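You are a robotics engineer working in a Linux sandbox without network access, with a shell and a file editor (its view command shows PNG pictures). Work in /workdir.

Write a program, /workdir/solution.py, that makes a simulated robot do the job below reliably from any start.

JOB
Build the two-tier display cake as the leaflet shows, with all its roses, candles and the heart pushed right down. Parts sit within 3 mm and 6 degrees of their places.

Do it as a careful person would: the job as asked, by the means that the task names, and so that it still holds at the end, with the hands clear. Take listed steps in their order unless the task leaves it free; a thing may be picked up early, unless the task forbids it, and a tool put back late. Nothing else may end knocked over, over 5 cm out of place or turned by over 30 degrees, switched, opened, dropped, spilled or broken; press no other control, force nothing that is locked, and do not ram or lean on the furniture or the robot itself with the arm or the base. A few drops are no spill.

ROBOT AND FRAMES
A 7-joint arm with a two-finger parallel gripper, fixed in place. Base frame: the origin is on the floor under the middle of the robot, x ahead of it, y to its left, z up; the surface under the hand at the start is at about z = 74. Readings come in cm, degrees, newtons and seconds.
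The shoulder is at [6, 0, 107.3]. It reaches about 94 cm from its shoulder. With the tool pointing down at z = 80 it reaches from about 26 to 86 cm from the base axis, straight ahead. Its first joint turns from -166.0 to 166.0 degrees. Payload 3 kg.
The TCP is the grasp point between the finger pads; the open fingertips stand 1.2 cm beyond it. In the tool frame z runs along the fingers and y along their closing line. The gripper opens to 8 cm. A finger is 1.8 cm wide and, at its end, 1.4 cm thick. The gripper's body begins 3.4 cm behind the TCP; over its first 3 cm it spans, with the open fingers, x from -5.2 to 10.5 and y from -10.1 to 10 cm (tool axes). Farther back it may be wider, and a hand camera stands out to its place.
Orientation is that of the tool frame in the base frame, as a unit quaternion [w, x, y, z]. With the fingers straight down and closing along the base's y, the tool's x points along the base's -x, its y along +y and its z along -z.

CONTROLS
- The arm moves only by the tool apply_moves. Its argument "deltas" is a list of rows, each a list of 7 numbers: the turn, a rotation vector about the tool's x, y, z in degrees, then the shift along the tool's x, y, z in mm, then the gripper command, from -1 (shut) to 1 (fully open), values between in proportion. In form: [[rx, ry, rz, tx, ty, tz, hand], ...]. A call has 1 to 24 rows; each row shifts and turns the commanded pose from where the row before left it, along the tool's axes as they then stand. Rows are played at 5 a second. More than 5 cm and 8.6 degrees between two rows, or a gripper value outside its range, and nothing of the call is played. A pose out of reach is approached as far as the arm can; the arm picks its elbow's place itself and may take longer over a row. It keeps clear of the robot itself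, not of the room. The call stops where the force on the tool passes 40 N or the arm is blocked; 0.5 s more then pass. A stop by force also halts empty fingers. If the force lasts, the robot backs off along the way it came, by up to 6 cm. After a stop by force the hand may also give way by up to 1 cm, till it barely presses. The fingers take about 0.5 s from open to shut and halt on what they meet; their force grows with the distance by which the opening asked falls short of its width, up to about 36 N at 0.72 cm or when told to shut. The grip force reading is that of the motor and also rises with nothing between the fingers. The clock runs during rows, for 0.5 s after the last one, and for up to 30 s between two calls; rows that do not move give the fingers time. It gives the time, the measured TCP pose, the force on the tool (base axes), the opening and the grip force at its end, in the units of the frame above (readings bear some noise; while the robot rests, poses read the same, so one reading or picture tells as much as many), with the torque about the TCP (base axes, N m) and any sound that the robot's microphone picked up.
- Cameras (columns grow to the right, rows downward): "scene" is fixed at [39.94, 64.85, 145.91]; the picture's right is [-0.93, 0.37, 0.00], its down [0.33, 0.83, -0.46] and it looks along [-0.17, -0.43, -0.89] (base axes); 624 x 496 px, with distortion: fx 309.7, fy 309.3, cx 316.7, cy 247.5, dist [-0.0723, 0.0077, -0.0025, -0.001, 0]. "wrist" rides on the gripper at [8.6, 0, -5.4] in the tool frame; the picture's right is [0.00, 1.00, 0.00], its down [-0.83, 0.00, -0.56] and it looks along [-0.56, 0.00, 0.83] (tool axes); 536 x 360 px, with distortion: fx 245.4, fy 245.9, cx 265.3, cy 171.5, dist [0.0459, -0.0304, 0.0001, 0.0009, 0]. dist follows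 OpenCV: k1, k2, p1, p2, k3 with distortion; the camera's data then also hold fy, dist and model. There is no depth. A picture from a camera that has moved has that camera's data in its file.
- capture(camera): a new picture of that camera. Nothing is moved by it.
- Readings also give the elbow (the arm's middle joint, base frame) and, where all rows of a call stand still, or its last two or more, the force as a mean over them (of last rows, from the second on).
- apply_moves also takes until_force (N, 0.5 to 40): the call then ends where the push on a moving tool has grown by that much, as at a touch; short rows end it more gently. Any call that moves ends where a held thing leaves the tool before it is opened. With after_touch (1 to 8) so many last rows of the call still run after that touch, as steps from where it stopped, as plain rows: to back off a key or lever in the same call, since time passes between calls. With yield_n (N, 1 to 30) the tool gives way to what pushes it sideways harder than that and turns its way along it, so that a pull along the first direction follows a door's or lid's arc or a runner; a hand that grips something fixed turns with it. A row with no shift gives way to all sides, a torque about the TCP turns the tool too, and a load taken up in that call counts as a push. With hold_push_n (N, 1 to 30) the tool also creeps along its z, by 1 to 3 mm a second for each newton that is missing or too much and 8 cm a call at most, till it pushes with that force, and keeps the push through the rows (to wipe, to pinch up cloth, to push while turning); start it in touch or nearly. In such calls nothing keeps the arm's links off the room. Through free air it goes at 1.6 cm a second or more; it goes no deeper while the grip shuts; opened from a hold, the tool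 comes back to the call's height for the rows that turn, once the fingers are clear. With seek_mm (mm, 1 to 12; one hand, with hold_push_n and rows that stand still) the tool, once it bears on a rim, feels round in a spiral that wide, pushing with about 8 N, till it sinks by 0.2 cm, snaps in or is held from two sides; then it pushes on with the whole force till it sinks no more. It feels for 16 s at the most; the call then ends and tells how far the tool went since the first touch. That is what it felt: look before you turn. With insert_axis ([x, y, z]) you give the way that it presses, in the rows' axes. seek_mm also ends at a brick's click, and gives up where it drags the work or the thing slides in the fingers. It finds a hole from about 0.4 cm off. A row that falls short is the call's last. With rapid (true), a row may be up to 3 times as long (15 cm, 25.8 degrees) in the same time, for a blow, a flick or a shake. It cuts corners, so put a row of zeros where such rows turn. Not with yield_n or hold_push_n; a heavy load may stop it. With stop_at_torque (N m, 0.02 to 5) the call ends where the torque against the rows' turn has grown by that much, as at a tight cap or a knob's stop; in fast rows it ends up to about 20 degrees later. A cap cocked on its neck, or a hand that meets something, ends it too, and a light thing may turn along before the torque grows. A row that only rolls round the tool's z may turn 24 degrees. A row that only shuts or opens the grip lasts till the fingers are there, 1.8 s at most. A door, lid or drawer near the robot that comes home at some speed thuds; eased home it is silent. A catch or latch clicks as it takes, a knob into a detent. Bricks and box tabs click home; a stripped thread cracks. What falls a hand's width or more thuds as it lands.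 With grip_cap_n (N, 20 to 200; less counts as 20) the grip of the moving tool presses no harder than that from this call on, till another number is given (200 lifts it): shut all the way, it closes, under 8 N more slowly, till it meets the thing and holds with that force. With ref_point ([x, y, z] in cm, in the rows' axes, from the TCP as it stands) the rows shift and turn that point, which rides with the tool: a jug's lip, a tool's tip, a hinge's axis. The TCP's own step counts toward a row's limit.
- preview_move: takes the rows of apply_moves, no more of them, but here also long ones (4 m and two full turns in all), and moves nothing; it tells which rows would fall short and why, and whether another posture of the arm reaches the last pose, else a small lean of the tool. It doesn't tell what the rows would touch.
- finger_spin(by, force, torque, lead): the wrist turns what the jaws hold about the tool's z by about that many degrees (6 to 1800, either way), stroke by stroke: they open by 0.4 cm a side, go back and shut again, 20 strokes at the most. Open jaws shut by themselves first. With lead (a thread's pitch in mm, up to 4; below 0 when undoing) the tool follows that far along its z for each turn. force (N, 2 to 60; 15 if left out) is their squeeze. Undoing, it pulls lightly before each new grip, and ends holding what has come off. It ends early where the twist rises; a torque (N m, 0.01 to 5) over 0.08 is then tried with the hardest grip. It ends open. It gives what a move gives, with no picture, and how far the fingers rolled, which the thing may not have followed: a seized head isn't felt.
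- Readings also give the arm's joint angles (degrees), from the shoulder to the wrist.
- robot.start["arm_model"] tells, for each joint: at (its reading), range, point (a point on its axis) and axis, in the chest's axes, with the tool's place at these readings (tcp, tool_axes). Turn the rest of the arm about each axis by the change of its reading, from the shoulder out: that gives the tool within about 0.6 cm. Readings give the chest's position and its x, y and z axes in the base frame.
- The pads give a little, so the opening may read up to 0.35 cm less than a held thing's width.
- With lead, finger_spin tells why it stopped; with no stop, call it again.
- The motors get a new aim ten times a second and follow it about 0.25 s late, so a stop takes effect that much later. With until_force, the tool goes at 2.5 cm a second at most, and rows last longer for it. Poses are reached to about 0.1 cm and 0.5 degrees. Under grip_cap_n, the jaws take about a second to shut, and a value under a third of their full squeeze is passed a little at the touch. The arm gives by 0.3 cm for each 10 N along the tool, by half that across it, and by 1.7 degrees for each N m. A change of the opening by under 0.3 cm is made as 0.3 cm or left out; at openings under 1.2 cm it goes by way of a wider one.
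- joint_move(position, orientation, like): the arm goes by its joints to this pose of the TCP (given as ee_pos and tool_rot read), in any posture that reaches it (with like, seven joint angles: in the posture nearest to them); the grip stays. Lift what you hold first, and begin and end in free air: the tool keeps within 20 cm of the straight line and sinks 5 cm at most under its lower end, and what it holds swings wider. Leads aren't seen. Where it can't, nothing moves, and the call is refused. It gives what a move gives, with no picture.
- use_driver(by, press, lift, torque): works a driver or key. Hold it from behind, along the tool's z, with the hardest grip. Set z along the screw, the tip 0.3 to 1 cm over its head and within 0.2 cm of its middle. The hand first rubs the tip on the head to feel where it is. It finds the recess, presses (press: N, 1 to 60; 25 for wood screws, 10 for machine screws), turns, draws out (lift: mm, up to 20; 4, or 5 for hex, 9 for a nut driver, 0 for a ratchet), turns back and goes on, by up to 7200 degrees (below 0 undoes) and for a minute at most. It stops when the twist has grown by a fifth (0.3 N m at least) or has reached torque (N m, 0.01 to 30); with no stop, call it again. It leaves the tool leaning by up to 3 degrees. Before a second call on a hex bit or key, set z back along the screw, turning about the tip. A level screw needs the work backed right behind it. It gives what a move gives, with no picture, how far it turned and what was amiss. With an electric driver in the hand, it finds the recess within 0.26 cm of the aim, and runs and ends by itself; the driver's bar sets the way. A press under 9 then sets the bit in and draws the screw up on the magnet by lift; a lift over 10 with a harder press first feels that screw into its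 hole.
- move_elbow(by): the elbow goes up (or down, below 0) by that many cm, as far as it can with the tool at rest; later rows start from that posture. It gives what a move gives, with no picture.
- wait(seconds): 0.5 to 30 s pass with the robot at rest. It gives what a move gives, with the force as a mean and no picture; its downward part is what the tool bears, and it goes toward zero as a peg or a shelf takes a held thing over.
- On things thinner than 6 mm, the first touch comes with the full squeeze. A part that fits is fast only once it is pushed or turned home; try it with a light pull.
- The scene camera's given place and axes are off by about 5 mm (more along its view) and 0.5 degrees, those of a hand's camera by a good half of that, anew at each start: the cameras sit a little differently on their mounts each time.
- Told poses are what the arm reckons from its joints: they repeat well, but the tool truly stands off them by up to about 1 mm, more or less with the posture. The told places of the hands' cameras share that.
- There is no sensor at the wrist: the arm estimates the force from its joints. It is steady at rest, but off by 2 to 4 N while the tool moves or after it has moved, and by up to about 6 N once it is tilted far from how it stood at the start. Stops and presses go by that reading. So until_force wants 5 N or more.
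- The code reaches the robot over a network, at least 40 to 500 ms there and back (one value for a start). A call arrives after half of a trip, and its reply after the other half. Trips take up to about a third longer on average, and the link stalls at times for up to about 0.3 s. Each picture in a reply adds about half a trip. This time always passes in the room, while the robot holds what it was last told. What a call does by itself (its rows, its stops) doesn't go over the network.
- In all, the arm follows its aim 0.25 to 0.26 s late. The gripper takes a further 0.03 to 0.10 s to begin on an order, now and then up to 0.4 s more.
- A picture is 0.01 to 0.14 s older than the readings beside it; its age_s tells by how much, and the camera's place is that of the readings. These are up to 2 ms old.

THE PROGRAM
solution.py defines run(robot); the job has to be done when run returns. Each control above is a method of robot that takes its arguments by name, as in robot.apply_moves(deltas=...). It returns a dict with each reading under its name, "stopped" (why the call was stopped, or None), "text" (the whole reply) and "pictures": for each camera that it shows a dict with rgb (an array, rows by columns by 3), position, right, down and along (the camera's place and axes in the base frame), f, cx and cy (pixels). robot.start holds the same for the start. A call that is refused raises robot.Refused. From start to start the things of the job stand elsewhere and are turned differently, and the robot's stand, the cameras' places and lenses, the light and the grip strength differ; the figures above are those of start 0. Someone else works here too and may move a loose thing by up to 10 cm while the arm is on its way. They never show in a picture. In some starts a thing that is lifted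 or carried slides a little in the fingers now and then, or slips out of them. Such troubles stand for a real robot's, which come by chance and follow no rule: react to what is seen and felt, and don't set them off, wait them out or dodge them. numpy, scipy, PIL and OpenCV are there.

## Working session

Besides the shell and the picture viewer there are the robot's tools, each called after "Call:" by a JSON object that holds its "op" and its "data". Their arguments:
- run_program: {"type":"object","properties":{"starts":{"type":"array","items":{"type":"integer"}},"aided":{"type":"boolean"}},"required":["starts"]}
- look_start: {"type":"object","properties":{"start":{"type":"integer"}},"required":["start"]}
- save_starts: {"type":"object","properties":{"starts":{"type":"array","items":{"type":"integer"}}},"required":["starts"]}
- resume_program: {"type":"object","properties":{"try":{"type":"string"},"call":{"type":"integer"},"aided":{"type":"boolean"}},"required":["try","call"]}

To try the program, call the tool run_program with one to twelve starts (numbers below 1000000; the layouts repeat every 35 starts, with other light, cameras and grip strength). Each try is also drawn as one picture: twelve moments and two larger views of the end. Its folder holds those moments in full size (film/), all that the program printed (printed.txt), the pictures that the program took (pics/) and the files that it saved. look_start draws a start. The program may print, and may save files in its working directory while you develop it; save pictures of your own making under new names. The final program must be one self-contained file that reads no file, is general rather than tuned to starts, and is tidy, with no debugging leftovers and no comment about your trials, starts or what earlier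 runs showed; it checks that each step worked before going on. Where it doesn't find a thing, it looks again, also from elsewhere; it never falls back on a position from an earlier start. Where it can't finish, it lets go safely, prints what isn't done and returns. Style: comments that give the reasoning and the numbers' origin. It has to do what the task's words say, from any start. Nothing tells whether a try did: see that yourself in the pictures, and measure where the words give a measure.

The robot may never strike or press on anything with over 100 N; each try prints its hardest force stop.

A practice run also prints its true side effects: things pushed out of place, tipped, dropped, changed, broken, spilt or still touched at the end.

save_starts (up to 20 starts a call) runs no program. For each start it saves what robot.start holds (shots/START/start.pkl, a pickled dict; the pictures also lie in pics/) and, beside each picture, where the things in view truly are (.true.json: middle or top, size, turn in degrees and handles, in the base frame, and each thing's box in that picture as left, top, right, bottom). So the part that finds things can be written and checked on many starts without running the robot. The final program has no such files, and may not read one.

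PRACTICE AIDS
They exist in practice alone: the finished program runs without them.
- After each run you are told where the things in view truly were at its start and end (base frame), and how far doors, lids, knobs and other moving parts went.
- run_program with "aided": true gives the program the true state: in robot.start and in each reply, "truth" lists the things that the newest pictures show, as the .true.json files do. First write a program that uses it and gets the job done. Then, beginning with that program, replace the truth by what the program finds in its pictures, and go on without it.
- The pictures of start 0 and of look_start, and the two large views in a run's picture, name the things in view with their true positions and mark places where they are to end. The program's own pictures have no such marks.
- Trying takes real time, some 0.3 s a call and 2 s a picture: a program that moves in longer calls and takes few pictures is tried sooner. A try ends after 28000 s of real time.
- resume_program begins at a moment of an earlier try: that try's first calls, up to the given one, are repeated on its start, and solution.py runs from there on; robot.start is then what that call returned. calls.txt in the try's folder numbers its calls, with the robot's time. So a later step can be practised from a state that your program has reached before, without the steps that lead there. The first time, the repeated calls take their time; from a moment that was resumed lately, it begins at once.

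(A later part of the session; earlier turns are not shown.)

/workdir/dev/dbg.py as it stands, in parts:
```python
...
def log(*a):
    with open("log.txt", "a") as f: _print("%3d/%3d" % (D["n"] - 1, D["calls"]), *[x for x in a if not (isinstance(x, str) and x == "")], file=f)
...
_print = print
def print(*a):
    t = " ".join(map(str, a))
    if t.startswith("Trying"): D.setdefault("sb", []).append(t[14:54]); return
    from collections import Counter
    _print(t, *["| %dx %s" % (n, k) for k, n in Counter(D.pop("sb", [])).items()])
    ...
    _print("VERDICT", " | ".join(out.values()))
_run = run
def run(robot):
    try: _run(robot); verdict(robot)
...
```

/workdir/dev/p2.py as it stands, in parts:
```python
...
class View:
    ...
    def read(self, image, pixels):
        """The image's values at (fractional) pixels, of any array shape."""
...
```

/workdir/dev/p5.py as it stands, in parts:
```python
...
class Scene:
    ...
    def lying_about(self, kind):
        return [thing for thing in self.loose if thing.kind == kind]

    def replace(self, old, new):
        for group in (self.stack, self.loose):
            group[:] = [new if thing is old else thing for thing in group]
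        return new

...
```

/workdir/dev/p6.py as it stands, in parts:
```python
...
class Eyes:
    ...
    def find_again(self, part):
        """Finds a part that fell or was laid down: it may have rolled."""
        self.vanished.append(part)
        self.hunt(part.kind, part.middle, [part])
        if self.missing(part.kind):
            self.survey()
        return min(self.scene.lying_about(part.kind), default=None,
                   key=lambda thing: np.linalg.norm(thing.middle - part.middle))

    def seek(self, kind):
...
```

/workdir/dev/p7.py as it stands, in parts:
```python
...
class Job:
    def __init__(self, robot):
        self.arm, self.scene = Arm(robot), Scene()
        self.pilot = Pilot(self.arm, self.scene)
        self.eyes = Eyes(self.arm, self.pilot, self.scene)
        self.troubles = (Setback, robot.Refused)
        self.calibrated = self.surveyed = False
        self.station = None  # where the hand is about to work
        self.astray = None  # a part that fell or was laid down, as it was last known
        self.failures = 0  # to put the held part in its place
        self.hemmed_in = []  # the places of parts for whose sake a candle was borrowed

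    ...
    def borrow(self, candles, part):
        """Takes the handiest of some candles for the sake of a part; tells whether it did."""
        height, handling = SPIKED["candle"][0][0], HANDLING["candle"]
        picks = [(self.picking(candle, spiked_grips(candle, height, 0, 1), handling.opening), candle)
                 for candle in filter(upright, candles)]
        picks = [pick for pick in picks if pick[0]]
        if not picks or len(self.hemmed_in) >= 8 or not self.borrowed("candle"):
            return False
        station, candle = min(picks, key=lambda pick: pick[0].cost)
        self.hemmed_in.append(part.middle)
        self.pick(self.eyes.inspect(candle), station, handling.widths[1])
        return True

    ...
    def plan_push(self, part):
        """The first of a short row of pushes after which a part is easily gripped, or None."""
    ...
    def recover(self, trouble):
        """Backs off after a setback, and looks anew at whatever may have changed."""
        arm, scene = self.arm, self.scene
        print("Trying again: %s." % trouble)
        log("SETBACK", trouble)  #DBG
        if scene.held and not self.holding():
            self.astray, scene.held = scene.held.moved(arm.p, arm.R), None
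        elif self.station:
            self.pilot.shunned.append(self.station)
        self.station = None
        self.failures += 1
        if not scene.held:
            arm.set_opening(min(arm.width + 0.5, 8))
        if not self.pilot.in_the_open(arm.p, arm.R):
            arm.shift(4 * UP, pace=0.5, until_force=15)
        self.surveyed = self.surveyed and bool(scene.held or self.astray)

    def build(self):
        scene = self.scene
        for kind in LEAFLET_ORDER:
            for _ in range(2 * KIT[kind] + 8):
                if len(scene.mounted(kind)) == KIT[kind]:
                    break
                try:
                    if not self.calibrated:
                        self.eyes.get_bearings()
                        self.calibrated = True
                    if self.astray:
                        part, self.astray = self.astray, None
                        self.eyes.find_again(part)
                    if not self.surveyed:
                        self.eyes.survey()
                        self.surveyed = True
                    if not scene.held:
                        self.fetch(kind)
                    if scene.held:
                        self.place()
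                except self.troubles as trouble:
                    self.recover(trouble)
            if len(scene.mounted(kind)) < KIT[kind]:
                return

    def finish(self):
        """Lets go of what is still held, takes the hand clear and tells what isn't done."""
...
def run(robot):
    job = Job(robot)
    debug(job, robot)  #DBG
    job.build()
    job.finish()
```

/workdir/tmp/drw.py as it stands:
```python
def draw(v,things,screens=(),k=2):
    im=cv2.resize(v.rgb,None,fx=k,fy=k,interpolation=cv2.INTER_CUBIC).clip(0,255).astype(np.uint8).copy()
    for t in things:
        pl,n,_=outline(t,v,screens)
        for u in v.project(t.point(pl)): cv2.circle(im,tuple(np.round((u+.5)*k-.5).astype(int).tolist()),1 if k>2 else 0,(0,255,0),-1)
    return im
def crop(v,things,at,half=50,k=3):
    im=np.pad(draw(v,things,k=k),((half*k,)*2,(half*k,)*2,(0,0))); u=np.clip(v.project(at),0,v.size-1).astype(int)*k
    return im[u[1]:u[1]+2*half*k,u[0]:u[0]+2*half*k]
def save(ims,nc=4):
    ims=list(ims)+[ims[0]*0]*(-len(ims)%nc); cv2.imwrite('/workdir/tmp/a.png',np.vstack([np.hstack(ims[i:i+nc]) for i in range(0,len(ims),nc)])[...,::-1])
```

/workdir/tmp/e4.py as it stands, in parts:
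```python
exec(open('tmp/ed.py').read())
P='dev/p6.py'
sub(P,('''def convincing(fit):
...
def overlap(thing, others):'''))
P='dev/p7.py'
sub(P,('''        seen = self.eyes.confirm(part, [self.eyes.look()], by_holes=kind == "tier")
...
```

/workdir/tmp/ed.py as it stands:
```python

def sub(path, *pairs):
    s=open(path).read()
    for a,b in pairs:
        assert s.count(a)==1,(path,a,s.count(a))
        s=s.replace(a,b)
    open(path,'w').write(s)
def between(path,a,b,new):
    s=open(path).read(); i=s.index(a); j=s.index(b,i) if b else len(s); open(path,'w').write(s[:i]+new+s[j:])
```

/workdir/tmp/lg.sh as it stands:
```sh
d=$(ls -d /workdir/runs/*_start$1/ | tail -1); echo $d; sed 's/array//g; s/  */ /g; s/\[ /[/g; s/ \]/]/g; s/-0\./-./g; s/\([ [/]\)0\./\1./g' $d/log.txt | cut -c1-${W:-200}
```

```bash
cd /workdir && cat > tmp/e1.py <<'EOF'
exec(open('tmp/ed.py').read())
sub('dev/p5.py', ('''    def replace(self, old, new):''', '''    def nearest(self, like):
        """The loose thing of the same kind that lies nearest to another, or None."""
        return min(self.lying_about(like.kind), default=None,
                   key=lambda thing: dist(thing.middle, like.middle))

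    def replace(self, old, new):'''))
sub('dev/p6.py', ('''        return min(self.scene.lying_about(part.kind), default=None,
                   key=lambda thing: np.linalg.norm(thing.middle - part.middle))
''', '''        return self.scene.nearest(part)
'''))
sub('dev/p7.py', ('''            return False
        for _ in range(8):
            push = self.plan_push(part)
''', '''            return False
        part = scene.nearest(part)
        for _ in range(8):
            push = self.plan_push(part)
'''),
('''        self.troubles = (Setback, robot.Refused)
''', ''),
('''                except self.troubles as trouble:
                    self.recover(trouble)
''', '''                except Exception as trouble:
                    # A refused call or a fit that breaks down is met like any other setback.
                    self.recover(trouble)
'''),
('''        log("SETBACK", trouble)  #DBG
''', '''        log("SETBACK", trouble); isinstance(trouble, Setback) or crashed()  #DBG
'''),
('''        except self.troubles as trouble:
            print("The hand could not''', '''        except Exception as trouble:
            isinstance(trouble, Setback) or crashed()  #DBG
            print("The hand could not'''),
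('''    job.build()
    job.finish()
''', '''    try:
        job.build()
    except Exception as trouble:
        crashed()  #DBG
        print("Giving up: %s." % trouble)
    job.finish()
'''))
sub('dev/dbg.py', ('''_run = run
''', '''def crashed():
    import traceback; t = traceback.format_exc(); log(t); _print("CRASH", [l.strip()[:110] for l in t.split("\\n") if "line" in l][-2:], t.split("\\n")[-2][:150])
_run = run
'''))
EOF
python3 tmp/e1.py && grep -n "def dist" -A3 dev/p1.py && bash dev/build.sh && bash tmp/lg.sh 58 | grep -B3 -A3 neighbour | head -30; bash tmp/lg.sh 33 | grep -B3 -A3 neighbour | head -20; for s in 32 33 29 63 58; do bash tmp/lg.sh $s | grep centre; done
```

```text
261:    def distance(self, points):
262-        d = points - self.centre
263-        along = d @ self.axis
264-        out = np.sqrt(np.maximum((d * d) @ np.ones(3) - along ** 2, 0)) - self.radius
--
275:    def distance(self, points):
276-        d = np.abs((points - self.centre) @ self.axes) - self.half
277-        return np.linalg.norm(np.maximum(d, 0), axis=-1) + np.minimum(d.max(-1), 0)
278-
2637 ../solution.py
104/458 stack 4 [.02 -.01] turn .01 res .06
104/458 pick cost .1 lean 25 tilt 25 camz .00
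105/462 confirm plate .82/.67/156 [-.02 -.14 .01] e[-. -.1 .01] t1/0 y0.3
105/462 neighbour bar .11/.84/70 -
105/462 SETBACK the bar has been moved
108/471 cake .83/.61/493 [.01 .06 .]
108/471 tier .95/.71
 25/105 confirm rose 1.00/.52/51 [-.1 .11 -.] e[-.02 .01 -.03] t0/0
 25/105 pick cost 1.5 lean 28 tilt 28 camz .47
 26/111 confirm rose 1.00/.19/80 [.04 .02 -.] e[.02 .04 -.03] t0/0
 26/111 neighbour pillar .02/.33/44 e[-.09 -.01 .01] t90/90 y0.1
 26/111 SETBACK the pillar has been moved
 29/120 cake .85/.65/523 [.13 -.04 -.01]
 29/120 tier .95/.69
 94/494 centre [-.12 .04 .] [.14 -.01 13.63] e[-.02 -.02 .08] t0/0 y0.0 e[.03 -.11 -4.1] t0/0
 95/506 centre [-.01 .04 .] [.04 .01 13.63] e[-.03 . .08] t0/0 y-.6 e[.03 -.11 -4.1] t0/0
109/577 centre [-.01 -.05 .] [.01 .05 13.63] e[.01 -.04 .08] t0/0 y0.2 e[. -.09 -4.1] t0/0
103/544 centre [. .07 .] [.01 -.06 13.63] e[.03 -.08 .08] t0/0 y-.9 e[.02 -.02 -4.1] t0/0
 93/489 centre [-.22 . .] [.2 -.03 13.63] e[.04 -.05 .08] t0/0 y0.2 e[.04 -.12 -4.1] t0/0
 94/503 centre [-.04 .03 .] [.04 -.03 13.63] e[-.01 -.04 .08] t0/0 y-.1 e[.04 -.12 -4.1] t0/0
152/722 centre [-.03 .07 .] [.03 -.07 13.63] e[-.02 .03 .08] t0/0 y0.7 e[.05 . -4.1] t0/0
```

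```bash
cd /workdir && cat dev/p1.py dev/p2.py
```

```text
import heapq
from collections import namedtuple
from copy import copy
from functools import cached_property
from itertools import product
from math import dist

import cv2
import numpy as np
from scipy import ndimage
from scipy.optimize import least_squares
from scipy.spatial.transform import Rotation

UP = np.array([0.0, 0.0, 1.0])
TABLE = 74.0


# --------------------------------------------------------------------------------------
# Vectors and turns
# --------------------------------------------------------------------------------------

def unit(v):
    v = np.asarray(v, float)
    return v / np.linalg.norm(v)


def level(v):
    """The part of v that lies in the table's plane."""
    return np.array([v[0], v[1], 0.0])


def at_height(p, z):
    return np.array([p[0], p[1], z])


def heading(degrees):
    a = np.radians(degrees)
    return np.array([np.cos(a), np.sin(a), 0.0])


def azimuth(v):
    return float(np.degrees(np.arctan2(v[1], v[0])))


def wrap(degrees, period=360.0):
    return (degrees + period / 2) % period - period / 2


def turn(axis, degrees):
    return cv2.Rodrigues(unit(axis) * np.radians(degrees))[0]


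def turn_vector(R):
    return Rotation.from_matrix(R).as_rotvec()


def turn_by(vector):
    return cv2.Rodrigues(np.asarray(vector, float))[0]


def angle_of(R):
    return float(np.degrees(np.arccos(np.clip((np.trace(R) - 1) / 2, -1, 1))))


def angle_between(a, b):
    return float(np.degrees(np.arccos(np.clip(unit(a) @ unit(b), -1, 1))))


def swing(a, b):
    """The smallest turn that takes direction a to direction b."""
    axis = np.cross(unit(a), unit(b))
    if np.linalg.norm(axis) < 1e-9:
        axis = frame(a)[:, 0]
    return turn(axis, angle_between(a, b))


def frame(z, x=None):
    """Axes (as columns) with the given z, and with x as near to the given one as can be."""
    z = unit(z)
    x = np.eye(3)[np.argmin(np.abs(z))] if x is None else np.asarray(x, float)
    x = unit(x - z * (x @ z))
    return np.column_stack([x, np.cross(z, x), z])


# --------------------------------------------------------------------------------------
# The arm's kinematics (link lengths and joint ranges as robot.start["arm_model"] has them)
# --------------------------------------------------------------------------------------

SHOULDER = np.array([6.0, 0.0, 107.3])
UPPER_ARM = np.array([8.25, 0.0, 31.6])
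FOREARM = np.array([-8.25, 0.0, 38.4])
WRIST_TO_TCP = np.array([-8.8, 0.0, 20.7])
# Joint 4 reads 27 degrees with the arm stretched; 36 keeps it off that singular posture.
RANGES = np.array([[-164, 164], [-99, 99], [-164, 164], [36, 174], [-164, 164], [-33, 179],
                   [-209, 119]], float)


def about_z(a):
    R = np.zeros(np.shape(a) + (3, 3))
    R[..., 0, 0] = R[..., 1, 1] = np.cos(a)
    R[..., 1, 0] = np.sin(a)
    R[..., 0, 1] = -np.sin(a)
    R[..., 2, 2] = 1
    return R


def about_y(a):
    R = np.zeros(np.shape(a) + (3, 3))
    R[..., 0, 0] = R[..., 2, 2] = np.cos(a)
    R[..., 0, 2] = np.sin(a)
    R[..., 2, 0] = -np.sin(a)
    R[..., 1, 1] = 1
    return R


def chain(joints):
    """For one posture: the seven joints' axes, a point on each, the TCP and the tool's axes."""
    q = np.radians(joints)
    z, y = about_z(q), about_y(q)
    first = z[0] @ y[1]
    upper = first @ z[2]
    elbow = SHOULDER + upper @ UPPER_ARM
    fore = upper @ y[3]
    wrist = elbow + fore @ FOREARM
    last = fore @ z[4] @ y[5]
    p = wrist + last @ WRIST_TO_TCP
    axes = np.array([UP, first[:, 1], upper[:, 2], upper[:, 1], fore[:, 2], last[:, 1], last[:, 2]])
    return axes, np.array([SHOULDER] * 3 + [elbow, wrist, wrist, p]), p, last @ z[6]


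def forward(joints):
    return chain(joints)[2:]


def follow(joints, p, R):
    """The posture that a short straight move ends in: the arm turns its joints least."""
    q = np.array(joints, float)
    for _ in range(8):
        axes, points, now, facing = chain(q)
        # Turns count 30 cm to the radian, about the length of the hand and wrist.
        error = np.concatenate([p - now, 30 * cv2.Rodrigues(R @ facing.T)[0].ravel()])
        if np.abs(error).max() < 0.05:
            return q if ((q > RANGES[:, 0]) & (q < RANGES[:, 1])).all() else None
        J = np.hstack([np.cross(axes, now - points), 30 * axes]).T
        q += np.degrees(J.T @ np.linalg.solve(J @ J.T + 0.5 * np.eye(6), error))
    return None


def postures(p, R):
    """All postures that reach a tool pose, in closed form for each 3 degrees of joint 7."""
    q7 = np.radians(np.arange(RANGES[6, 0], RANGES[6, 1], 3.0))
    last = R @ about_z(-q7)
    to_shoulder = np.einsum("nji,nj->ni", last, SHOULDER - p + last @ WRIST_TO_TCP)
    a, b = np.linalg.norm(UPPER_ARM), np.linalg.norm(FOREARM)
    cosine = ((to_shoulder ** 2).sum(1) - a * a - b * b) / (2 * a * b)
    stretched = np.arctan2(UPPER_ARM[0], UPPER_ARM[2]) - np.arctan2(FOREARM[0], FOREARM[2])
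    q4 = np.arccos(np.clip(cosine, -1, 1)) + stretched
    in_forearm = -(FOREARM + about_y(-q4) @ UPPER_ARM)
    ratio = in_forearm[:, 2] / np.hypot(to_shoulder[:, 0], to_shoulder[:, 2])
    wrist = p - last @ WRIST_TO_TCP - SHOULDER
    # The wrist keeps 20 cm from the robot's own column.
    ok = ((np.abs(cosine) < 1) & (np.abs(ratio) < 1)
          & (np.linalg.norm(np.maximum(wrist, [-np.inf, -np.inf, 0]), axis=1) > 20))
    if not ok.any():
        return np.empty((0, 7))
    q7, last, to_shoulder, q4, in_forearm, ratio = (
        v[ok] for v in (q7, last, to_shoulder, q4, in_forearm, ratio))
    found = []
    for sign in (1, -1):
        q6 = sign * np.arccos(ratio) - np.arctan2(to_shoulder[:, 0], to_shoulder[:, 2])
        w = np.einsum("nij,nj->ni", about_y(q6), to_shoulder)
        q5 = np.arctan2(0, in_forearm[:, 0]) - np.arctan2(w[:, 1], w[:, 0])
        upper = last @ about_y(-q6) @ about_z(-q5) @ about_y(-q4)
        for side in (1, -1):
            found.append(np.column_stack([
                np.arctan2(side * upper[:, 1, 2], side * upper[:, 0, 2]),
                side * np.arccos(np.clip(upper[:, 2, 2], -1, 1)),
                np.arctan2(side * upper[:, 2, 1], -side * upper[:, 2, 0]), q4, q5, q6, q7]))
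    middle = RANGES.mean(1)
    q = wrap(np.degrees(np.vstack(found)) - middle) + middle
    facing = np.abs(wrap(q[:, 0] - azimuth(p - SHOULDER))) < 75
    return q[((q > RANGES[:, 0]) & (q < RANGES[:, 1])).all(1) & facing]


def strain(q):
    """How awkward a posture is: near a joint's end, elbow swung out, leaning back."""
    margin = np.minimum(q - RANGES[:, 0] + [0, 0, 0, 12, 0, 0, 0], RANGES[:, 1] - q)
    return ((np.maximum(0, 25 - margin) ** 2).sum(-1) / 100 + (q[..., 2] / 50) ** 2
            + (q[..., 4] / 110) ** 2 + (np.maximum(0, -25 - q[..., 1]) / 15) ** 2)


def best_posture(p, R):
    q = postures(p, R)
    return q[np.argmin(strain(q))] if len(q) else None


# --------------------------------------------------------------------------------------
# Room for the hand: points on the robot against simple solids
# --------------------------------------------------------------------------------------

def box_skin(xs, ys, zs, step):
    """Points on the faces of a box."""
    axes = [np.linspace(lo, hi, int(np.ceil((hi - lo) / step)) + 1) for lo, hi in (xs, ys, zs)]
    grid = np.stack(np.meshgrid(*axes, indexing="ij"), -1)
    outer = np.ones(grid.shape[:3], bool)
    outer[1:-1, 1:-1, 1:-1] = False
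    return grid[outer]


def hand_body():
    """The gripper's body in the tool frame, as measured on its pictures and by touch."""
    body = box_skin((-2.2, 2.2), (-9.2, 9.2), (-10.5, -3.4), 0.8)
    back = -3.4 - body[:, 2]
    body[:, 0] *= 1 + back / 17
    body[:, 1] *= 1 + 0.1 * np.minimum(back / 1.5, 1)
    camera = box_skin((-1.3, 1.3), (-2.1, 2.1), (-2.4, 0.1), 0.8) @ CAMERA_BLOCK.T + CAMERA_PLACE
    bracket = np.linspace([8.5, 0, -7], [3, 0, -10], 8)
    return np.vstack([body, camera, bracket + [0, 1, 0], bracket - [0, 1, 0],
                      box_skin((-5.2, -2.5), (-2.1, 2.1), (-9.2, -4.6), 0.8),
                      box_skin((-3.6, 3.6), (-9, 9), (-17, -10.5), 1.8)])


def finger():
    """One finger, y counted outward from its pad: 1.4 thick at the tip, 2.4 farther back."""
    points = box_skin((-0.9, 0.9), (0, 1.35), (-3.4, 1.2), 0.46)
    back = np.clip((-0.3 - points[:, 2]) / 1.7, 0, 1)
    points[:, 0] *= 1 + 0.17 * back
    points[:, 1] *= 1 + 0.78 * back
    return points


CAMERA_PLACE = np.array([8.6, 0.0, -5.4])
CAMERA_AXES = np.column_stack([[0, 1, 0], [-0.8275, 0, -0.5613], [-0.5613, 0, 0.8275]])
CAMERA_BLOCK = CAMERA_AXES[:, [1, 0, 2]]
HAND_BODY, FINGER = hand_body(), finger()


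def finger_points(opening):
    one = FINGER + [0, opening / 2, 0]
    return np.vstack([one, one * [1, -1, 1]])


def arm_balls(joints):
    """Centres and radii of balls that cover the wrist, the forearm and the elbow."""
    axes, points, p, R = chain(joints)
    elbow, wrist, across = points[3], points[4], axes[5]
    centres = [p - R[:, 2] * back for back in (14.5, 19, 24.5)]
    centres += [(centres[1] + wrist) / 2, wrist, wrist + 7 * across, wrist - 7 * across]
    centres += [wrist + (elbow - wrist) * t for t in (0.2, 0.4, 0.6, 0.8, 1.0)]
    return np.array(centres), np.array([4.8, 5, 5.5, 5.5, 6, 5.5, 5.5, 9, 8, 7, 8, 10])


class Can:
    """A cylinder from one end's middle to the other's."""

    def __init__(self, a, b, radius):
        self.centre, self.axis = (a + b) / 2, unit(b - a)
        self.half, self.radius = np.linalg.norm(b - a) / 2, radius
        self.size = np.hypot(self.half, radius)

    def distance(self, points):
        d = points - self.centre
        along = d @ self.axis
        out = np.sqrt(np.maximum((d * d) @ np.ones(3) - along ** 2, 0)) - self.radius
        over = np.abs(along) - self.half
        return (np.hypot(np.maximum(out, 0), np.maximum(over, 0))
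                + np.minimum(np.maximum(out, over), 0))


class Box:
    def __init__(self, centre, axes, size):
        self.centre, self.axes, self.half = centre, axes, np.asarray(size, float) / 2
        self.size = np.linalg.norm(self.half)

    def distance(self, points):
        d = np.abs((points - self.centre) @ self.axes) - self.half
        return np.linalg.norm(np.maximum(d, 0), axis=-1) + np.minimum(d.max(-1), 0)


def gap(points, solids, enough=3.0):
    """The least distance from the points to the solids, counted up to `enough`."""
    middle = (points.min(0) + points.max(0)) / 2
    spread = np.sqrt(((points - middle) ** 2).sum(1).max())
    least = enough
    for solid in solids:
        if (dist(solid.centre, middle) - solid.size - spread < least
                and solid.distance(middle) - spread < least):
            least = min(least, solid.distance(points).min())
    return least


def arm_gap(joints, solids):
    centres, radii = arm_balls(joints)
    return min([(centres[:, 2] - radii).min() - TABLE]
               + [(solid.distance(centres) - radii).min() for solid in solids])


# --------------------------------------------------------------------------------------
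# The arm
# --------------------------------------------------------------------------------------

class Setback(Exception):
    """A step did not go as planned; the job looks again and tries anew."""


class Arm:
    """The robot's controls in base-frame terms, with the newest readings."""

    def __init__(self, robot):
        self.robot = robot
        self.opening = 8.0
        self.note(robot.start)

    def note(self, reply):
        self.reply = reply
        self.p = np.array(reply["ee_pos"], float)
        w, x, y, z = reply["tool_rot"]
        self.R = Rotation.from_quat([x, y, z, w]).as_matrix()
        self.q = np.array(reply["joint angles"], float)
        self.width = float(reply["gripper_width"])
        self.force = np.array(reply.get("mean force") or reply["wrist_force"], float)
        self.stopped = reply.get("stopped")

    def play(self, rows, **options):
        """Plays rows of (turn, shift); tells whether they all ran."""
        hand = self.opening / 4 - 1
        rows = [[float(v) for v in row] + [float(hand)] for row in rows]
        for first in range(0, len(rows), 24):
            self.note(self.robot.apply_moves(deltas=rows[first:first + 24], **options))
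            if self.stopped:
                return False
        return True

    def must(self, arrived):
        if not arrived:
            raise Setback("the arm was stopped: %s" % self.stopped)

    def glide(self, p, R=None, pace=3.0, turn_pace=6.0, ease=True, pivot=None, **options):
        """A straight move at `pace` cm and `turn_pace` degrees a row at most.

        With `pivot` (tool frame) it is that point which goes straight, not the TCP.
        """
        R = self.R if R is None else R
        pivot = np.zeros(3) if pivot is None else pivot
        start, end = self.p + self.R @ pivot, p + R @ pivot
        vector = turn_vector(self.R.T @ R)
        count = max(np.linalg.norm(p - self.p) / pace,
                    np.degrees(np.linalg.norm(vector)) / turn_pace, 1)
        ease = ease and count > 1
        # Each call ends at rest, so a long move is eased call by call.
        calls = int(np.ceil(count * (1.5 if ease else 1) / 24))
        t = np.linspace(0, 1, int(np.ceil(count * (1.5 if ease else 1) / calls)) + 1)
        t = t * t * (3 - 2 * t) if ease else t
        origin = self.R
        for call in range(calls):
            shares = (call + t) / calls
            axes = [origin @ turn_by(vector * s) for s in shares]
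            places = [start + (end - start) * s - A @ pivot for s, A in zip(shares, axes)]
            rows = [[*np.degrees(vector * (shares[i + 1] - shares[i])),
                     *(10 * axes[i].T @ (places[i + 1] - places[i]))] for i in range(len(t) - 1)]
            if not self.play(rows, **options):
                return False
        return True

    def shift(self, by, **options):
        return self.glide(self.p + by, **options)

    def settle(self, p, R):
        """Takes out what a move left over (poses are reached to about 0.1 cm, 0.5 degrees)."""
        for _ in range(2):
            if np.linalg.norm(p - self.p) < 0.03 and angle_of(self.R.T @ R) < 0.3:
                break
            self.glide(p, R, pace=0.5, turn_pace=2)
        return np.linalg.norm(p - self.p) < 0.25

    def feel(self, by, force=5.0, pace=0.1):
        """Moves slowly until something pushes back; tells whether it did.

        The force reading errs by up to 4 N on the move, so a touch counts only if it repeats.
        """
        goal, R, last = self.p + by, self.R, None
        for _ in range(5):
            if self.glide(goal, R, pace=pace, ease=False, until_force=force):
                return False
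            if force > 8 or (last is not None and np.linalg.norm(self.p - last) < 0.12):
                break
            last = self.p
        return True

    def swing_to(self, posture):
        p, R = forward(posture)
        x, y, z, w = Rotation.from_matrix(R).as_quat()
        self.note(self.robot.joint_move(position=[float(v) for v in p],
                                        orientation=[float(v) for v in (w, x, y, z)],
                                        like=[float(v) for v in posture]))
        return not self.stopped

    def set_opening(self, opening):
        self.opening = float(np.clip(opening, 0, 8))
        self.play([[0] * 6] * 2)

    def squeeze(self, newtons=200):
        self.opening = 0.0
        self.play([[0] * 6] * 3, grip_cap_n=newtons)


# --------------------------------------------------------------------------------------
# Pictures
# --------------------------------------------------------------------------------------

def ramp(values, zero, one):
    return np.clip((values - zero) / (one - zero), 0, 1)


def colour_classes(rgb):
    """How much each pixel looks like each colour of the kit, from 0 to 1.

    The bounds lie halfway between the colours' log ratios, red/green and green/blue: wood
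    (0.3, 0.35), gold (0.3, 1.1), orange (0.9, 1.5), pink (0.35, -0.05), red (1.3, -0.4).
    """
    red, green, blue = np.moveaxis(np.log(cv2.GaussianBlur(rgb, (0, 0), 0.6) + 4), -1, 0)
    warm, yellow = red - green, green - blue
    golden = yellow - 1.3 * warm
    classes = {
        # Graded, since the table's sheen comes near to a shaded white.
        "white": (ramp(green, np.log(55), np.log(200)) * ramp(np.abs(warm), 0.24, 0.14)
                  * ramp(yellow, 0.4, 0.25)),
        "wood": (ramp(warm, 0.12, 0.22) * ramp(warm, 0.7, 0.55) * ramp(yellow, 0.08, 0.2)
                 * ramp(golden, 0.45, 0.25)),
        "gold": ramp(golden, 0.15, 0.4) * ramp(warm, 0.7, 0.55) * ramp(warm, -0.2, -0.05),
        "orange": ramp(warm, 0.55, 0.75) * ramp(yellow, 0.3, 0.7),
        "pink": ramp(warm, 0.15, 0.27) * ramp(warm, 0.9, 0.7) * ramp(yellow, 0.2, 0.08),
        "red": ramp(warm, 0.45, 0.8) * ramp(yellow, 0.3, 0.0),
        "green": ramp(warm, -0.08, -0.25) * ramp(yellow, 0.1, 0.3)}
    # The tier's outline is now its pink side, now its rim of white pearls.
    return dict(classes, pale=np.maximum(classes["white"], classes["pink"]))


class View:
    """One picture with its camera.

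    `mount` corrects the told place (cm) and axes (radians), `gains` the colours.
    """

    def __init__(self, picture, mount=np.zeros(6), gains=1.0):
        self.rgb = (np.asarray(picture["rgb"]) * gains).astype(np.float32)
        self.told_place = np.array(picture["position"], float)
        told = np.column_stack([picture["right"], picture["down"], picture["along"]])
        u, _, vt = np.linalg.svd(told)
        self.told_axes = u @ vt
        self.focal = np.array([picture["f"], picture.get("fy", picture["f"])], float)
        self.middle = np.array([picture["cx"], picture["cy"]], float)
        self.bend = np.array(picture.get("dist", np.zeros(5)), float)
        self.size = np.array(self.rgb.shape[1::-1])
        self.hidden = np.zeros(self.rgb.shape[:2], bool)
        self.remount(mount)

    @cached_property
    def classes(self):
        return colour_classes(self.rgb)

    def remount(self, mount):
        self.place = self.told_place + self.told_axes @ mount[:3]
        self.axes = self.told_axes @ turn_by(mount[3:])

    def in_frame_of(self, thing):
        """The same view in a thing's own frame, where that thing stands upright."""
        view = copy(self)
        view.place, view.axes = (self.place - thing.p) @ thing.R, thing.R.T @ self.axes
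        return view

    def project(self, points):
        local = (points - self.place) @ self.axes
        depth = np.maximum(local[..., 2], 1e-3)
        # The lens polynomial folds back far outside the picture, so rays are cut off before.
        x, y = np.clip(local[..., 0] / depth, -1.5, 1.5), np.clip(local[..., 1] / depth, -1.2, 1.2)
        k1, k2, p1, p2, k3 = self.bend
        r2 = x * x + y * y
        radial = 1 + np.minimum(r2, 2) * (k1 + np.minimum(r2, 2) * (k2 + np.minimum(r2, 2) * k3))
        return self.middle + self.focal * np.stack(
            [x * radial + 2 * p1 * x * y + p2 * (r2 + 2 * x * x),
             y * radial + p1 * (r2 + 2 * y * y) + 2 * p2 * x * y], -1)

    def rays(self, pixels):
        plain = (np.asarray(pixels, float).reshape(-1, 1, 2) - self.middle) / self.focal
        xy = cv2.undistortPoints(plain, np.eye(3), self.bend).reshape(-1, 2)
        return np.column_stack([xy, np.ones(len(xy))]) @ self.axes.T

    def on_level(self, pixels, z):
        rays = self.rays(pixels)
        return self.place + rays * ((z - self.place[2]) / rays[:, 2:])

    def read(self, image, pixels):
        """The image's values at (fractional) pixels, of any array shape."""
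        flat = np.asarray(pixels, np.float32).reshape(-1, 2)
        rows = -(-len(flat) // 1024)
        grid = np.resize(flat, (rows, 1024, 2)) if rows > 1 else flat[None]
        values = cv2.remap(image, grid, None, cv2.INTER_LINEAR, borderMode=cv2.BORDER_REPLICATE)
        values = values.reshape((-1,) + image.shape[2:])[:len(flat)]
        return values.reshape(np.shape(pixels)[:-1] + image.shape[2:])

    def shadow(self, bodies, margin):
        """The pixels that convex bodies, each given by its corners, cover."""
        mask = np.zeros(self.hidden.shape, np.uint8)
        for corners in bodies:
            ahead = corners[(corners - self.place) @ self.axes[:, 2] > 1]
            if len(ahead) > 2:
                hull = cv2.convexHull(np.round(self.project(ahead)).astype(np.int32))
                cv2.fillConvexPoly(mask, hull, 1)
        return cv2.dilate(mask, disc_kernel(margin)) > 0

    def hide_fingers(self, p, R, opening):
        tip, root = (FINGER[part] + [0, opening / 2, 0]
                     for part in (FINGER[:, 2] > -0.8, FINGER[:, 2] < -0.3))
        root = np.vstack([root, root - [0, 0, 1.6]])
        self.hidden = self.shadow([(part * [1, side, 1]) @ R.T + p
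                                   for part in (tip, root) for side in (1, -1)], 2)

    def shows(self, pixels):
        """Whether pixels lie in the picture and not behind the robot's own fingers."""
        inside = ((pixels >= 1) & (pixels <= self.size - 2)).all(-1)
        u, v = np.moveaxis(np.clip(np.round(pixels), 0, self.size - 1).astype(int), -1, 0)
        return inside & ~self.hidden[v, u]


class Sheet:
    """A square grid on a plane: pictures are redrawn on it as if seen straight on."""

    def __init__(self, centre, half, step, axes=np.eye(3)):
        self.centre, self.step, self.axes = centre, step, axes
        self.count = int(round(half / step))
        line = np.arange(-self.count, self.count + 1) * step
        self.x, self.y = np.meshgrid(line, line)
        self.points = centre + self.x[..., None] * axes[:, 0] + self.y[..., None] * axes[:, 1]

    def draw(self, view, image):
        pixels = view.project(self.points)
        return view.read(image, pixels), view.shows(pixels)

    def point(self, row, column):
        return self.centre + self.step * ((column - self.count) * self.axes[:, 0]
                                          + (row - self.count) * self.axes[:, 1])


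def disc_kernel(radius):
    n = int(np.ceil(radius))
    y, x = np.mgrid[-n:n + 1, -n:n + 1]
    return (x * x + y * y <= radius * radius).astype(np.uint8)


def peaks(score, spacing, least, most):
    """(row, column) of the best local maxima."""
    top = (score == cv2.dilate(score, disc_kernel(spacing))) & (score > least)
    cells = np.argwhere(top)
    return cells[np.argsort(-score[top])[:most]]
```

Call:
{"op": "run_program", "data": {"starts": [34,69,70,71,72,73], "aided": true}}

```text
start 34: the program ran to its end; ended at 1091 s after 591 calls; force stops 0; side effects: none; picture: runs/043_start34/film.png
truly, at the start (base frame, cm): cake pillar middle [33.1, 34.2, 75.1], turned -170.0 degrees; sugar rose middle [67.5, 24.7, 76.7], turned -39.0 degrees; cake pillar middle [38.5, 40.1, 75.1], turned 56.0 degrees; sugar rose middle [71.5, 21.4, 76.7], turned -39.0 degrees; cake pillar middle [45.4, 61.5, 75.1], turned -72.0 degrees; sugar rose middle [75.6, 18.1, 76.7], turned -39.0 degrees; cake pillar middle [26.2, 43.9, 75.1], turned 26.0 degrees; sugar rose middle [70.8, 28.7, 76.7], turned -39.0 degrees; separator plate middle [39.1, 76.7, 77.6], turned -28.0 degrees; top tier middle [53.5, 67.6, 76.7], turned -43.0 degrees; heart topper middle [80.0, 40.1, 74.6], turned 90.0 degrees; cake candle middle [74.8, 25.4, 78.9], turned -39.0 degrees; cake candle middle [78.9, 22.1, 78.9], turned -39.0 degrees; cake candle middle [74.1, 32.7, 78.9], turned -39.0 degrees; cake candle middle [78.1, 29.4, 78.9], turned -39.0 degrees
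truly, at the end (base frame, cm): cake pillar middle [51.5, 46.4, 83.9], turned 36.0 degrees; sugar rose middle [52.2, 40.9, 81.9], turned -124.0 degrees; cake pillar middle [57.7, 40.2, 83.9], turned -165.0 degrees; sugar rose middle [52.2, 52.0, 81.9], turned 97.0 degrees; cake pillar middle [57.8, 52.6, 83.9], turned 86.0 degrees; separator plate middle [57.7, 46.5, 87.8], turned -45.0 degrees; top tier middle [57.7, 46.4, 90.3], turned -44.0 degrees; heart topper middle [57.7, 46.5, 95.5], turned 136.0 degrees; cake candle middle [57.7, 49.9, 95.0], turned -114.0 degrees; cake candle middle [54.3, 46.4, 95.0], turned -54.0 degrees; cake candle middle [61.2, 46.5, 95.0], turned -53.0 degrees; cake candle middle [57.7, 43.1, 95.0], turned 6.0 degrees; display cake middle [57.7, 46.4, 78.1], turned -45.0 degrees; pillar block middle [34.0, 57.3, 75.5], turned -45.0 degrees; decoration block middle [74.8, 25.4, 75.5], turned -39.0 degrees
The cake is built.
VERDICT ro2 0.06 t0 | pi3 0.05 t0 | pl1 0.10 t0 y0 | ti1 0.06 t0 y1 | he1 0.10 t0 y1 | ca4 0.14 t0

start 69: the program ran to its end; ended at 1078 s after 591 calls; force stops 0; side effects: none; picture: runs/043_start69/film.png
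truly, at the start (base frame, cm): cake pillar middle [33.1, 34.2, 75.1], turned -170.0 degrees; sugar rose middle [67.5, 24.7, 76.7], turned -39.0 degrees; cake pillar middle [38.5, 40.1, 75.1], turned 56.0 degrees; sugar rose middle [71.5, 21.4, 76.7], turned -39.0 degrees; cake pillar middle [45.4, 61.5, 75.1], turned -72.0 degrees; sugar rose middle [75.6, 18.1, 76.7], turned -39.0 degrees; cake pillar middle [26.2, 43.9, 75.1], turned 26.0 degrees; sugar rose middle [70.8, 28.7, 76.7], turned -39.0 degrees; separator plate middle [39.1, 76.7, 77.6], turned -28.0 degrees; top tier middle [53.5, 67.6, 76.7], turned -43.0 degrees; heart topper middle [80.0, 40.1, 74.6], turned 90.0 degrees; cake candle middle [74.8, 25.4, 78.9], turned -39.0 degrees; cake candle middle [78.9, 22.1, 78.9], turned -39.0 degrees; cake candle middle [74.1, 32.7, 78.9], turned -39.0 degrees; cake candle middle [78.1, 29.4, 78.9], turned -39.0 degrees
truly, at the end (base frame, cm): sugar rose middle [63.2, 52.0, 81.9], turned -4.0 degrees; cake pillar middle [51.6, 46.4, 83.9], turned 80.0 degrees; sugar rose middle [63.2, 40.9, 81.9], turned 156.0 degrees; cake pillar middle [57.7, 40.2, 83.9], turned -163.0 degrees; sugar rose middle [52.2, 40.9, 81.9], turned -34.0 degrees; cake pillar middle [57.7, 52.6, 83.9], turned 87.0 degrees; sugar rose middle [52.2, 52.0, 81.9], turned 177.0 degrees; separator plate middle [57.8, 46.4, 87.8], turned -45.0 degrees; top tier middle [57.7, 46.5, 90.3], turned -45.0 degrees; heart topper middle [57.7, 46.4, 95.5], turned 135.0 degrees; cake candle middle [57.7, 43.0, 95.0], turned -154.0 degrees; cake candle middle [54.3, 46.5, 95.0], turned -23.0 degrees; cake candle middle [61.2, 46.5, 95.0], turned 157.0 degrees; cake candle middle [57.6, 49.8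, 95.0], turned -134.0 degrees; display cake middle [57.7, 46.4, 78.1], turned -45.0 degrees; pillar block middle [34.0, 57.3, 75.5], turned -45.0 degrees
The cake is built.
VERDICT ro4 0.06 t0 | pi3 0.10 t0 | pl1 0.09 t0 y-0 | ti1 0.09 t0 y-0 | he1 0.03 t0 y-0 | ca4 0.12 t0

start 70: the program ran to its end; ended at 943 s after 553 calls; force stops 0; side effects: none; picture: runs/043_start70/film.png
truly, at the start (base frame, cm): cake pillar middle [29.9, 43.0, 75.1], turned -109.0 degrees; sugar rose middle [63.3, 28.5, 76.7], turned -18.0 degrees; cake pillar middle [41.7, 62.4, 75.1], turned -12.0 degrees; sugar rose middle [68.3, 26.9, 76.7], turned -18.0 degrees; cake pillar middle [45.7, 36.6, 75.1], turned -140.0 degrees; sugar rose middle [73.2, 25.3, 76.7], turned -18.0 degrees; cake pillar middle [12.4, 67.3, 75.1], turned 110.0 degrees; sugar rose middle [64.9, 33.5, 76.7], turned -18.0 degrees; separator plate middle [36.0, 75.8, 77.6], turned -31.0 degrees; top tier middle [50.6, 70.1, 76.7], turned -45.0 degrees; heart topper middle [56.2, 17.3, 74.6], turned -114.0 degrees; cake candle middle [69.9, 31.9, 78.9], turned -18.0 degrees; cake candle middle [74.8, 30.3, 78.9], turned -18.0 degrees; cake candle middle [66.5, 38.4, 78.9], turned -18.0 degrees; cake candle middle [71.5, 36.8, 78.9], turned -18.0 degrees
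truly, at the end (base frame, cm): cake pillar middle [54.2, 56.1, 83.9], turned 74.0 degrees; cake pillar middle [48.0, 50.0, 83.9], turned -146.0 degrees; cake pillar middle [54.2, 43.8, 83.9], turned 105.0 degrees; sugar rose middle [48.7, 55.5, 81.9], turned 96.0 degrees; sugar rose middle [48.6, 44.4, 81.9], turned 166.0 degrees; separator plate middle [54.2, 50.0, 87.8], turned -45.0 degrees; top tier middle [54.2, 49.9, 90.3], turned -47.0 degrees; heart topper middle [54.2, 49.9, 95.5], turned 133.0 degrees; cake candle middle [54.3, 53.3, 95.0], turned -5.0 degrees; cake candle middle [57.6, 49.8, 95.0], turned 145.0 degrees; cake candle middle [54.1, 46.5, 95.0], turned -134.0 degrees; cake candle middle [50.8, 50.0, 95.0], turned -3.0 degrees; display cake middle [54.2, 49.9, 78.1], turned -45.0 degrees; decoration block middle [69.9, 31.9, 75.5], turned -18.0 degrees; pillar block middle [30.5, 60.9, 75.5], turned -45.0 degrees
The cake is built.
VERDICT ro2 0.06 t0 | pi3 0.08 t0 | pl1 0.06 t0 y0 | ti1 0.06 t0 y-2 | he1 0.04 t0 y-2 | ca4 0.12 t0

start 71: the program ran to its end; ended at 1157 s after 620 calls; force stops 1, the hardest at 40 N; side effects: none; picture: runs/043_start71/film.png
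truly, at the start (base frame, cm): cake pillar middle [42.0, -5.8, 75.1], turned -10.0 degrees; sugar rose middle [62.0, -27.4, 76.7], turned -117.0 degrees; cake pillar middle [43.9, 9.5, 75.1], turned -160.0 degrees; sugar rose middle [59.6, -32.0, 76.7], turned -117.0 degrees; cake pillar middle [80.8, -1.5, 75.1], turned 40.0 degrees; sugar rose middle [57.3, -36.7, 76.7], turned -117.0 degrees; cake pillar middle [79.0, -12.3, 75.1], turned -149.0 degrees; sugar rose middle [66.6, -29.7, 76.7], turned -117.0 degrees; separator plate middle [70.5, 27.6, 77.6], turned -57.0 degrees; top tier middle [74.2, 9.0, 76.7], turned -90.0 degrees; heart topper middle [44.8, -30.9, 74.6], turned -135.0 degrees; cake candle middle [64.3, -34.3, 78.9], turned -117.0 degrees; cake candle middle [62.0, -39.0, 78.9], turned -117.0 degrees; cake candle middle [71.3, -32.0, 78.9], turned -117.0 degrees; cake candle middle [68.9, -36.7, 78.9], turned -117.0 degrees; pillar block middle [54.6, 16.5, 75.5], turned -90.0 degrees
truly, at the end (base frame, cm): cake pillar middle [71.8, -12.1, 83.9], turned -152.0 degrees; sugar rose middle [75.8, -8.3, 81.9], turned -85.0 degrees; sugar rose middle [69.2, 0.5, 81.9], turned 129.0 degrees; cake pillar middle [63.1, -10.9, 83.9], turned 160.0 degrees; sugar rose middle [60.4, -6.1, 81.9], turned 83.0 degrees; cake pillar middle [64.3, -2.2, 83.9], turned -50.0 degrees; sugar rose middle [67.0, -14.9, 81.9], turned 109.0 degrees; separator plate middle [68.1, -7.2, 87.8], turned 172.0 degrees; top tier middle [68.2, -7.2, 90.3], turned -98.0 degrees; heart topper middle [68.1, -7.2, 95.5], turned 82.0 degrees; cake candle middle [70.2, -9.9, 95.0], turned 155.0 degrees; cake candle middle [65.5, -9.2, 95.0], turned -24.0 degrees; cake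 candle middle [70.9, -5.1, 95.0], turned -64.0 degrees; cake candle middle [66.1, -4.5, 95.0], turned -133.0 degrees; display cake middle [68.1, -7.2, 78.1], turned -98.0 degrees; pillar block middle [54.6, 16.5, 75.5], turned -90.0 degrees
The cake is built. | 1x the arm was stopped: the force on the to
VERDICT ro4 0.05 t0 | pi3 0.06 t0 | pl1 0.02 t0 y0 | ti1 0.13 t0 y0 | he1 0.02 t0 y0 | ca4 0.13 t0

start 72: the program ran to its end; ended at 1014 s after 482 calls; force stops 0; side effects: none; picture: runs/043_start72/film.png
truly, at the start (base frame, cm): cake pillar middle [53.3, 34.3, 75.1], turned -118.0 degrees; sugar rose middle [65.3, -25.7, 76.7], turned -101.0 degrees; cake pillar middle [35.3, 21.2, 75.1], turned -86.0 degrees; sugar rose middle [64.3, -30.8, 76.7], turned -101.0 degrees; cake pillar middle [35.2, 0.6, 75.1], turned -142.0 degrees; sugar rose middle [63.2, -35.9, 76.7], turned -101.0 degrees; cake pillar middle [44.7, 24.7, 75.1], turned -41.0 degrees; sugar rose middle [70.4, -26.8, 76.7], turned -101.0 degrees; separator plate middle [70.0, 25.0, 77.6], turned -46.0 degrees; top tier middle [75.3, 8.8, 76.7], turned -90.0 degrees; heart topper middle [46.5, -22.2, 74.6], turned -106.0 degrees; cake candle middle [69.4, -31.9, 78.9], turned -101.0 degrees; cake candle middle [68.3, -36.9, 78.9], turned -101.0 degrees; cake candle middle [75.5, -27.8, 78.9], turned -101.0 degrees; cake candle middle [74.5, -32.9, 78.9], turned -101.0 degrees; display cake middle [63.6, -8.0, 78.1], turned -90.0 degrees
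truly, at the end (base frame, cm): cake pillar middle [68.0, -12.4, 83.9], turned -142.0 degrees; cake pillar middle [59.2, -12.4, 83.9], turned 178.0 degrees; sugar rose middle [55.9, -8.0, 81.9], turned 99.0 degrees; cake pillar middle [59.2, -3.6, 83.9], turned 49.0 degrees; sugar rose middle [63.6, -15.9, 81.9], turned -61.0 degrees; separator plate middle [63.5, -8.0, 87.8], turned 179.0 degrees; top tier middle [63.7, -8.1, 90.3], turned 179.0 degrees; heart topper middle [63.7, -8.1, 95.5], turned 91.0 degrees; cake candle middle [66.0, -10.5, 95.0], turned 119.0 degrees; cake candle middle [61.3, -10.5, 95.0], turned -71.0 degrees; cake candle middle [61.3, -5.7, 95.0], turned -42.0 degrees; cake candle middle [66.1, -5.7, 95.0], turned -19.0 degrees; display cake middle [63.6, -8.0, 78.1], turned -90.0 degrees; pillar block middle [54.6, 16.5, 75.5], turned -90.0 degrees; decoration block middle [69.3, -31.9, 75.5], turned -101.0 degrees
The cake is built.
VERDICT ro2 0.09 t0 | pi3 0.04 t0 | pl1 0.12 t0 y-1 | ti1 0.12 t0 y-1 | he1 0.11 t0 y1 | ca4 0.12 t0

start 73: the program ran to its end; ended at 1105 s after 521 calls; force stops 0; side effects: none; picture: runs/043_start73/film.png
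truly, at the start (base frame, cm): cake pillar middle [44.5, 54.1, 75.1], turned -12.0 degrees; sugar rose middle [67.0, 23.8, 76.7], turned -17.0 degrees; cake pillar middle [23.6, 33.1, 75.1], turned -72.0 degrees; sugar rose middle [72.0, 22.3, 76.7], turned -17.0 degrees; cake pillar middle [39.3, 56.4, 75.1], turned -45.0 degrees; sugar rose middle [88.4, 21.9, 74.9], turned 163.0 degrees; cake pillar middle [18.5, 53.5, 75.1], turned -98.0 degrees; sugar rose middle [68.5, 28.8, 76.7], turned -17.0 degrees; separator plate middle [34.8, 69.1, 77.6], turned -57.0 degrees; top tier middle [50.6, 63.0, 76.7], turned -45.0 degrees; heart topper middle [50.2, 14.4, 74.6], turned 116.0 degrees; cake candle middle [73.5, 27.2, 78.9], turned -17.0 degrees; cake candle middle [78.5, 25.7, 78.9], turned -17.0 degrees; cake candle middle [70.1, 33.7, 78.9], turned -17.0 degrees; cake candle middle [75.1, 32.2, 78.9], turned -17.0 degrees; pillar block middle [30.5, 53.8, 75.5], turned -45.0 degrees
truly, at the end (base frame, cm): cake pillar middle [48.0, 42.9, 83.9], turned 98.0 degrees; sugar rose middle [59.7, 48.3, 81.9], turned 137.0 degrees; cake pillar middle [54.2, 49.1, 83.9], turned 75.0 degrees; sugar rose middle [59.7, 37.4, 81.9], turned 176.0 degrees; cake pillar middle [54.2, 36.7, 83.9], turned -154.0 degrees; sugar rose middle [48.6, 37.3, 81.9], turned 140.0 degrees; sugar rose middle [48.7, 48.4, 81.9], turned -23.0 degrees; separator plate middle [54.2, 42.8, 87.8], turned -135.0 degrees; top tier middle [54.3, 42.8, 90.3], turned 137.0 degrees; heart topper middle [54.3, 42.8, 95.5], turned 136.0 degrees; cake candle middle [50.8, 42.7, 95.0], turned -43.0 degrees; cake candle middle [54.4, 39.4, 95.0], turned 18.0 degrees; cake candle middle [54.2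, 46.3, 95.0], turned -70.0 degrees; cake candle middle [57.7, 42.9, 95.0], turned 29.0 degrees; display cake middle [54.2, 42.9, 78.1], turned -45.0 degrees; pillar block middle [30.5, 53.8, 75.5], turned -45.0 degrees
The cake is built.
VERDICT ro4 0.09 t0 | pi3 0.04 t0 | pl1 0.07 t0 y0 | ti1 0.14 t0 y2 | he1 0.13 t0 y1 | ca4 0.23 t0
```

```bash
cd /workdir && bash tmp/lg.sh 71 | grep -B12 -A8 'SETBACK' | cut -c1-220; echo; bash tmp/lg.sh 73 | tail -32 | cut -c1-200
```

```text
 72/329 confirm pillar 1.00/.61/135 [-.01 -.1 .] e[-.11 -.16 .02] t91/90 y0.3
 72/334 grip w 2.08 [.03 -.11 .] [.73 -.09 .86]
 72/343 set down [6.12 -23.22 1.17] tilt 91 cost 4.6
 75/352 pillar .97/.76 .97/.76 .96/.76 .96/.76 .96/.76
 75/352 hunt pillar [40.41 -14.27 75.17] missing 0 [(([40.3 , -14.29, 75.09]), 'e[-.06 -.11 -.01] t90/90 y0.5')]
 75/352 fetch pillar [2.8]
 76/354 ends ['0.74', '0.26']
 76/354 confirm pillar 1.00/.69/132 [. . -.] e[.01 -.12 -.01] t90/90 y0.5
 76/354 pick cost 1.1 lean 72 tilt 18 camz -.31
 77/359 confirm pillar .99/.57/137 [.04 .09 -.] e[.05 -.03 -.01] t90/90 y0.5
 77/364 grip w 1.56 [.02 .03 -.01] [-.42 .34 1.8]
 77/368 ! joint_move the force on the tool passed its limit at 40 N (the readings are from after the stop); the commanded pose is now the measured one []
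 77/368 SETBACK the arm was stopped: the force on the tool passed its limit at 40 N (the readings are from after the stop); the commanded pose is now the measured one
 78/373 cake .10/.03/135 [-.39 -. .]
 79/375 cake 1.00/.72/129 [.13 .01 -.]
 79/375 stack 5 [.15 -.01] turn .22 res .06
 80/378 in hand kept .28 wide .86 px 34.9 SLIP tip [-.24 -.01 -1.65] ang 18.3 | was e[-.04 .09 .44] t0/19 fit e[-.07 .1 .09] t18/19
 81/380 in hand kept .96 wide .96 px .9 tip [. . .01] ang .3 | was e[-.14 .06 .12] t0/0 fit e[-.14 .05 .11] t0/0
 81/380 place cost 1.4
 81/387 lowered [. .] True first -.02 high -.01 [-.3 -.3 4.1] w 1.56
 82/390 seated .95/-.08/105 [.04 .02 -.08] askew 1.1 | seat e[-.02 -.18 -.] t0/0

 79/430 grip w 1.04 [-.03 .04 .09] [1.05 -.97 .45]
 80/436 cake 1.00/.72/98 [-.02 -.1 -.]
 80/436 stack 2 [-.05 -.07] turn .16 res .00
 81/440 in hand kept .98 wide .98 px .7 tip [-.05 -.04 .] ang .3 | was e[.1 .05 .01] t0/0 fit e[.07 .02 .01] t0/0
 81/440 place cost .0
 81/447 lowered [. .] True first .06 high .05 [.5 -2. 2.4] w 1.04
 82/450 seated .90/.57/49 [.01 .01 .12] askew 1.2 | seat e[.01 -.13 .03] t0/0
 82/450 fetch candle [.12 .11]
 83/454 confirm candle .98/.64/47 [-.04 -.04 -.] e[-.04 -.11 .07] t1/0
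 83/454 pick cost .0 lean 0 tilt 1 camz -.01
 84/457 confirm candle .99/.73/86 [-.04 .04 .01] e[-.08 -.07 .07] t0/0
 84/462 grip w 1.04 [-.05 .01 .01] [.18 -.72 -.14]
 85/468 cake 1.00/.72/106 [.04 -.09 .]
 85/468 stack 4 [.04 .03] turn -.65 res .10
 86/472 in hand kept 1.00 wide 1.00 px 2.0 tip [-.03 -.11 .02] ang .3 | was e[.05 .08 -.01] t0/1 fit e[.03 -. .01] t0/1
 86/472 place cost .1
 86/479 lowered [. .] True first .05 high .05 [-.6 -1.6 1.6] w 1.04
 87/482 seated .90/.57/86 [.18 -.03 .03] askew .2 | seat e[-.2 -.11 .03] t0/0
 87/482 fetch candle [.11]
 88/486 confirm candle .98/.66/47 [-.01 -.03 -.] e[-. -.05 .06] t1/0
 88/486 pick cost .0 lean 0 tilt 1 camz -.02
 89/489 confirm candle 1.00/.75/88 [-.05 .06 .] e[-.05 . .07] t0/0
 89/494 grip w 1.04 [-.03 -.01 -.01] [.46 -1.16 -.36]
 90/500 cake 1.00/.72/108 [.02 -.1 .]
 90/500 stack 4 [.16 .01] turn 1.04 res .08
 91/504 in hand kept .92 wide .92 px 1.8 tip [-.01 -.06 .04] ang .4 | was e[.08 .02 -.1] t0/1 fit e[.09 -.01 -.05] t0/1
 91/504 place cost .1
 91/509 lowered [. .] True first .06 high .06 [-.4 -2.4 .7] w 1.04
 92/512 seated .98/.59/86 [.01 -.08 -.02] askew .2 | seat e[.01 .09 .03] t0/0
 93/516 cake 1.00/.74/75 [.03 -.04 -.]
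 93/516 stack 5 [.08 -.05] turn .81 res .09
 93/516 centre [-.08 .1 .] [.08 .01 13.63] e[-.02 -.01 .08] t0/0 y-.3 e[. -.12 -4.1] t0/0
```

```bash
cd /workdir && ls runs/043_start71; sed -n 360,374p runs/043_start71/calls.txt | cut -c1-420; python3 tmp/vw.py 043_start71 "[77,78,79,80]" 1 2
```

```text
calls.txt
film
film.png
log.txt
pics
printed.txt
solution.py
views.pkl
360 708.0 s apply_moves
361 708.9 s apply_moves
362 710.9 s apply_moves
363 712.3 s apply_moves
364 713.9 s apply_moves
365 715.9 s apply_moves
366 719.6 s apply_moves
367 721.9 s joint_move
368 724.9 s apply_moves
369 727.1 s apply_moves
370 729.9 s joint_move
371 731.1 s apply_moves
372 731.2 s capture
373 733.1 s apply_moves
374 733.2 s capture
```

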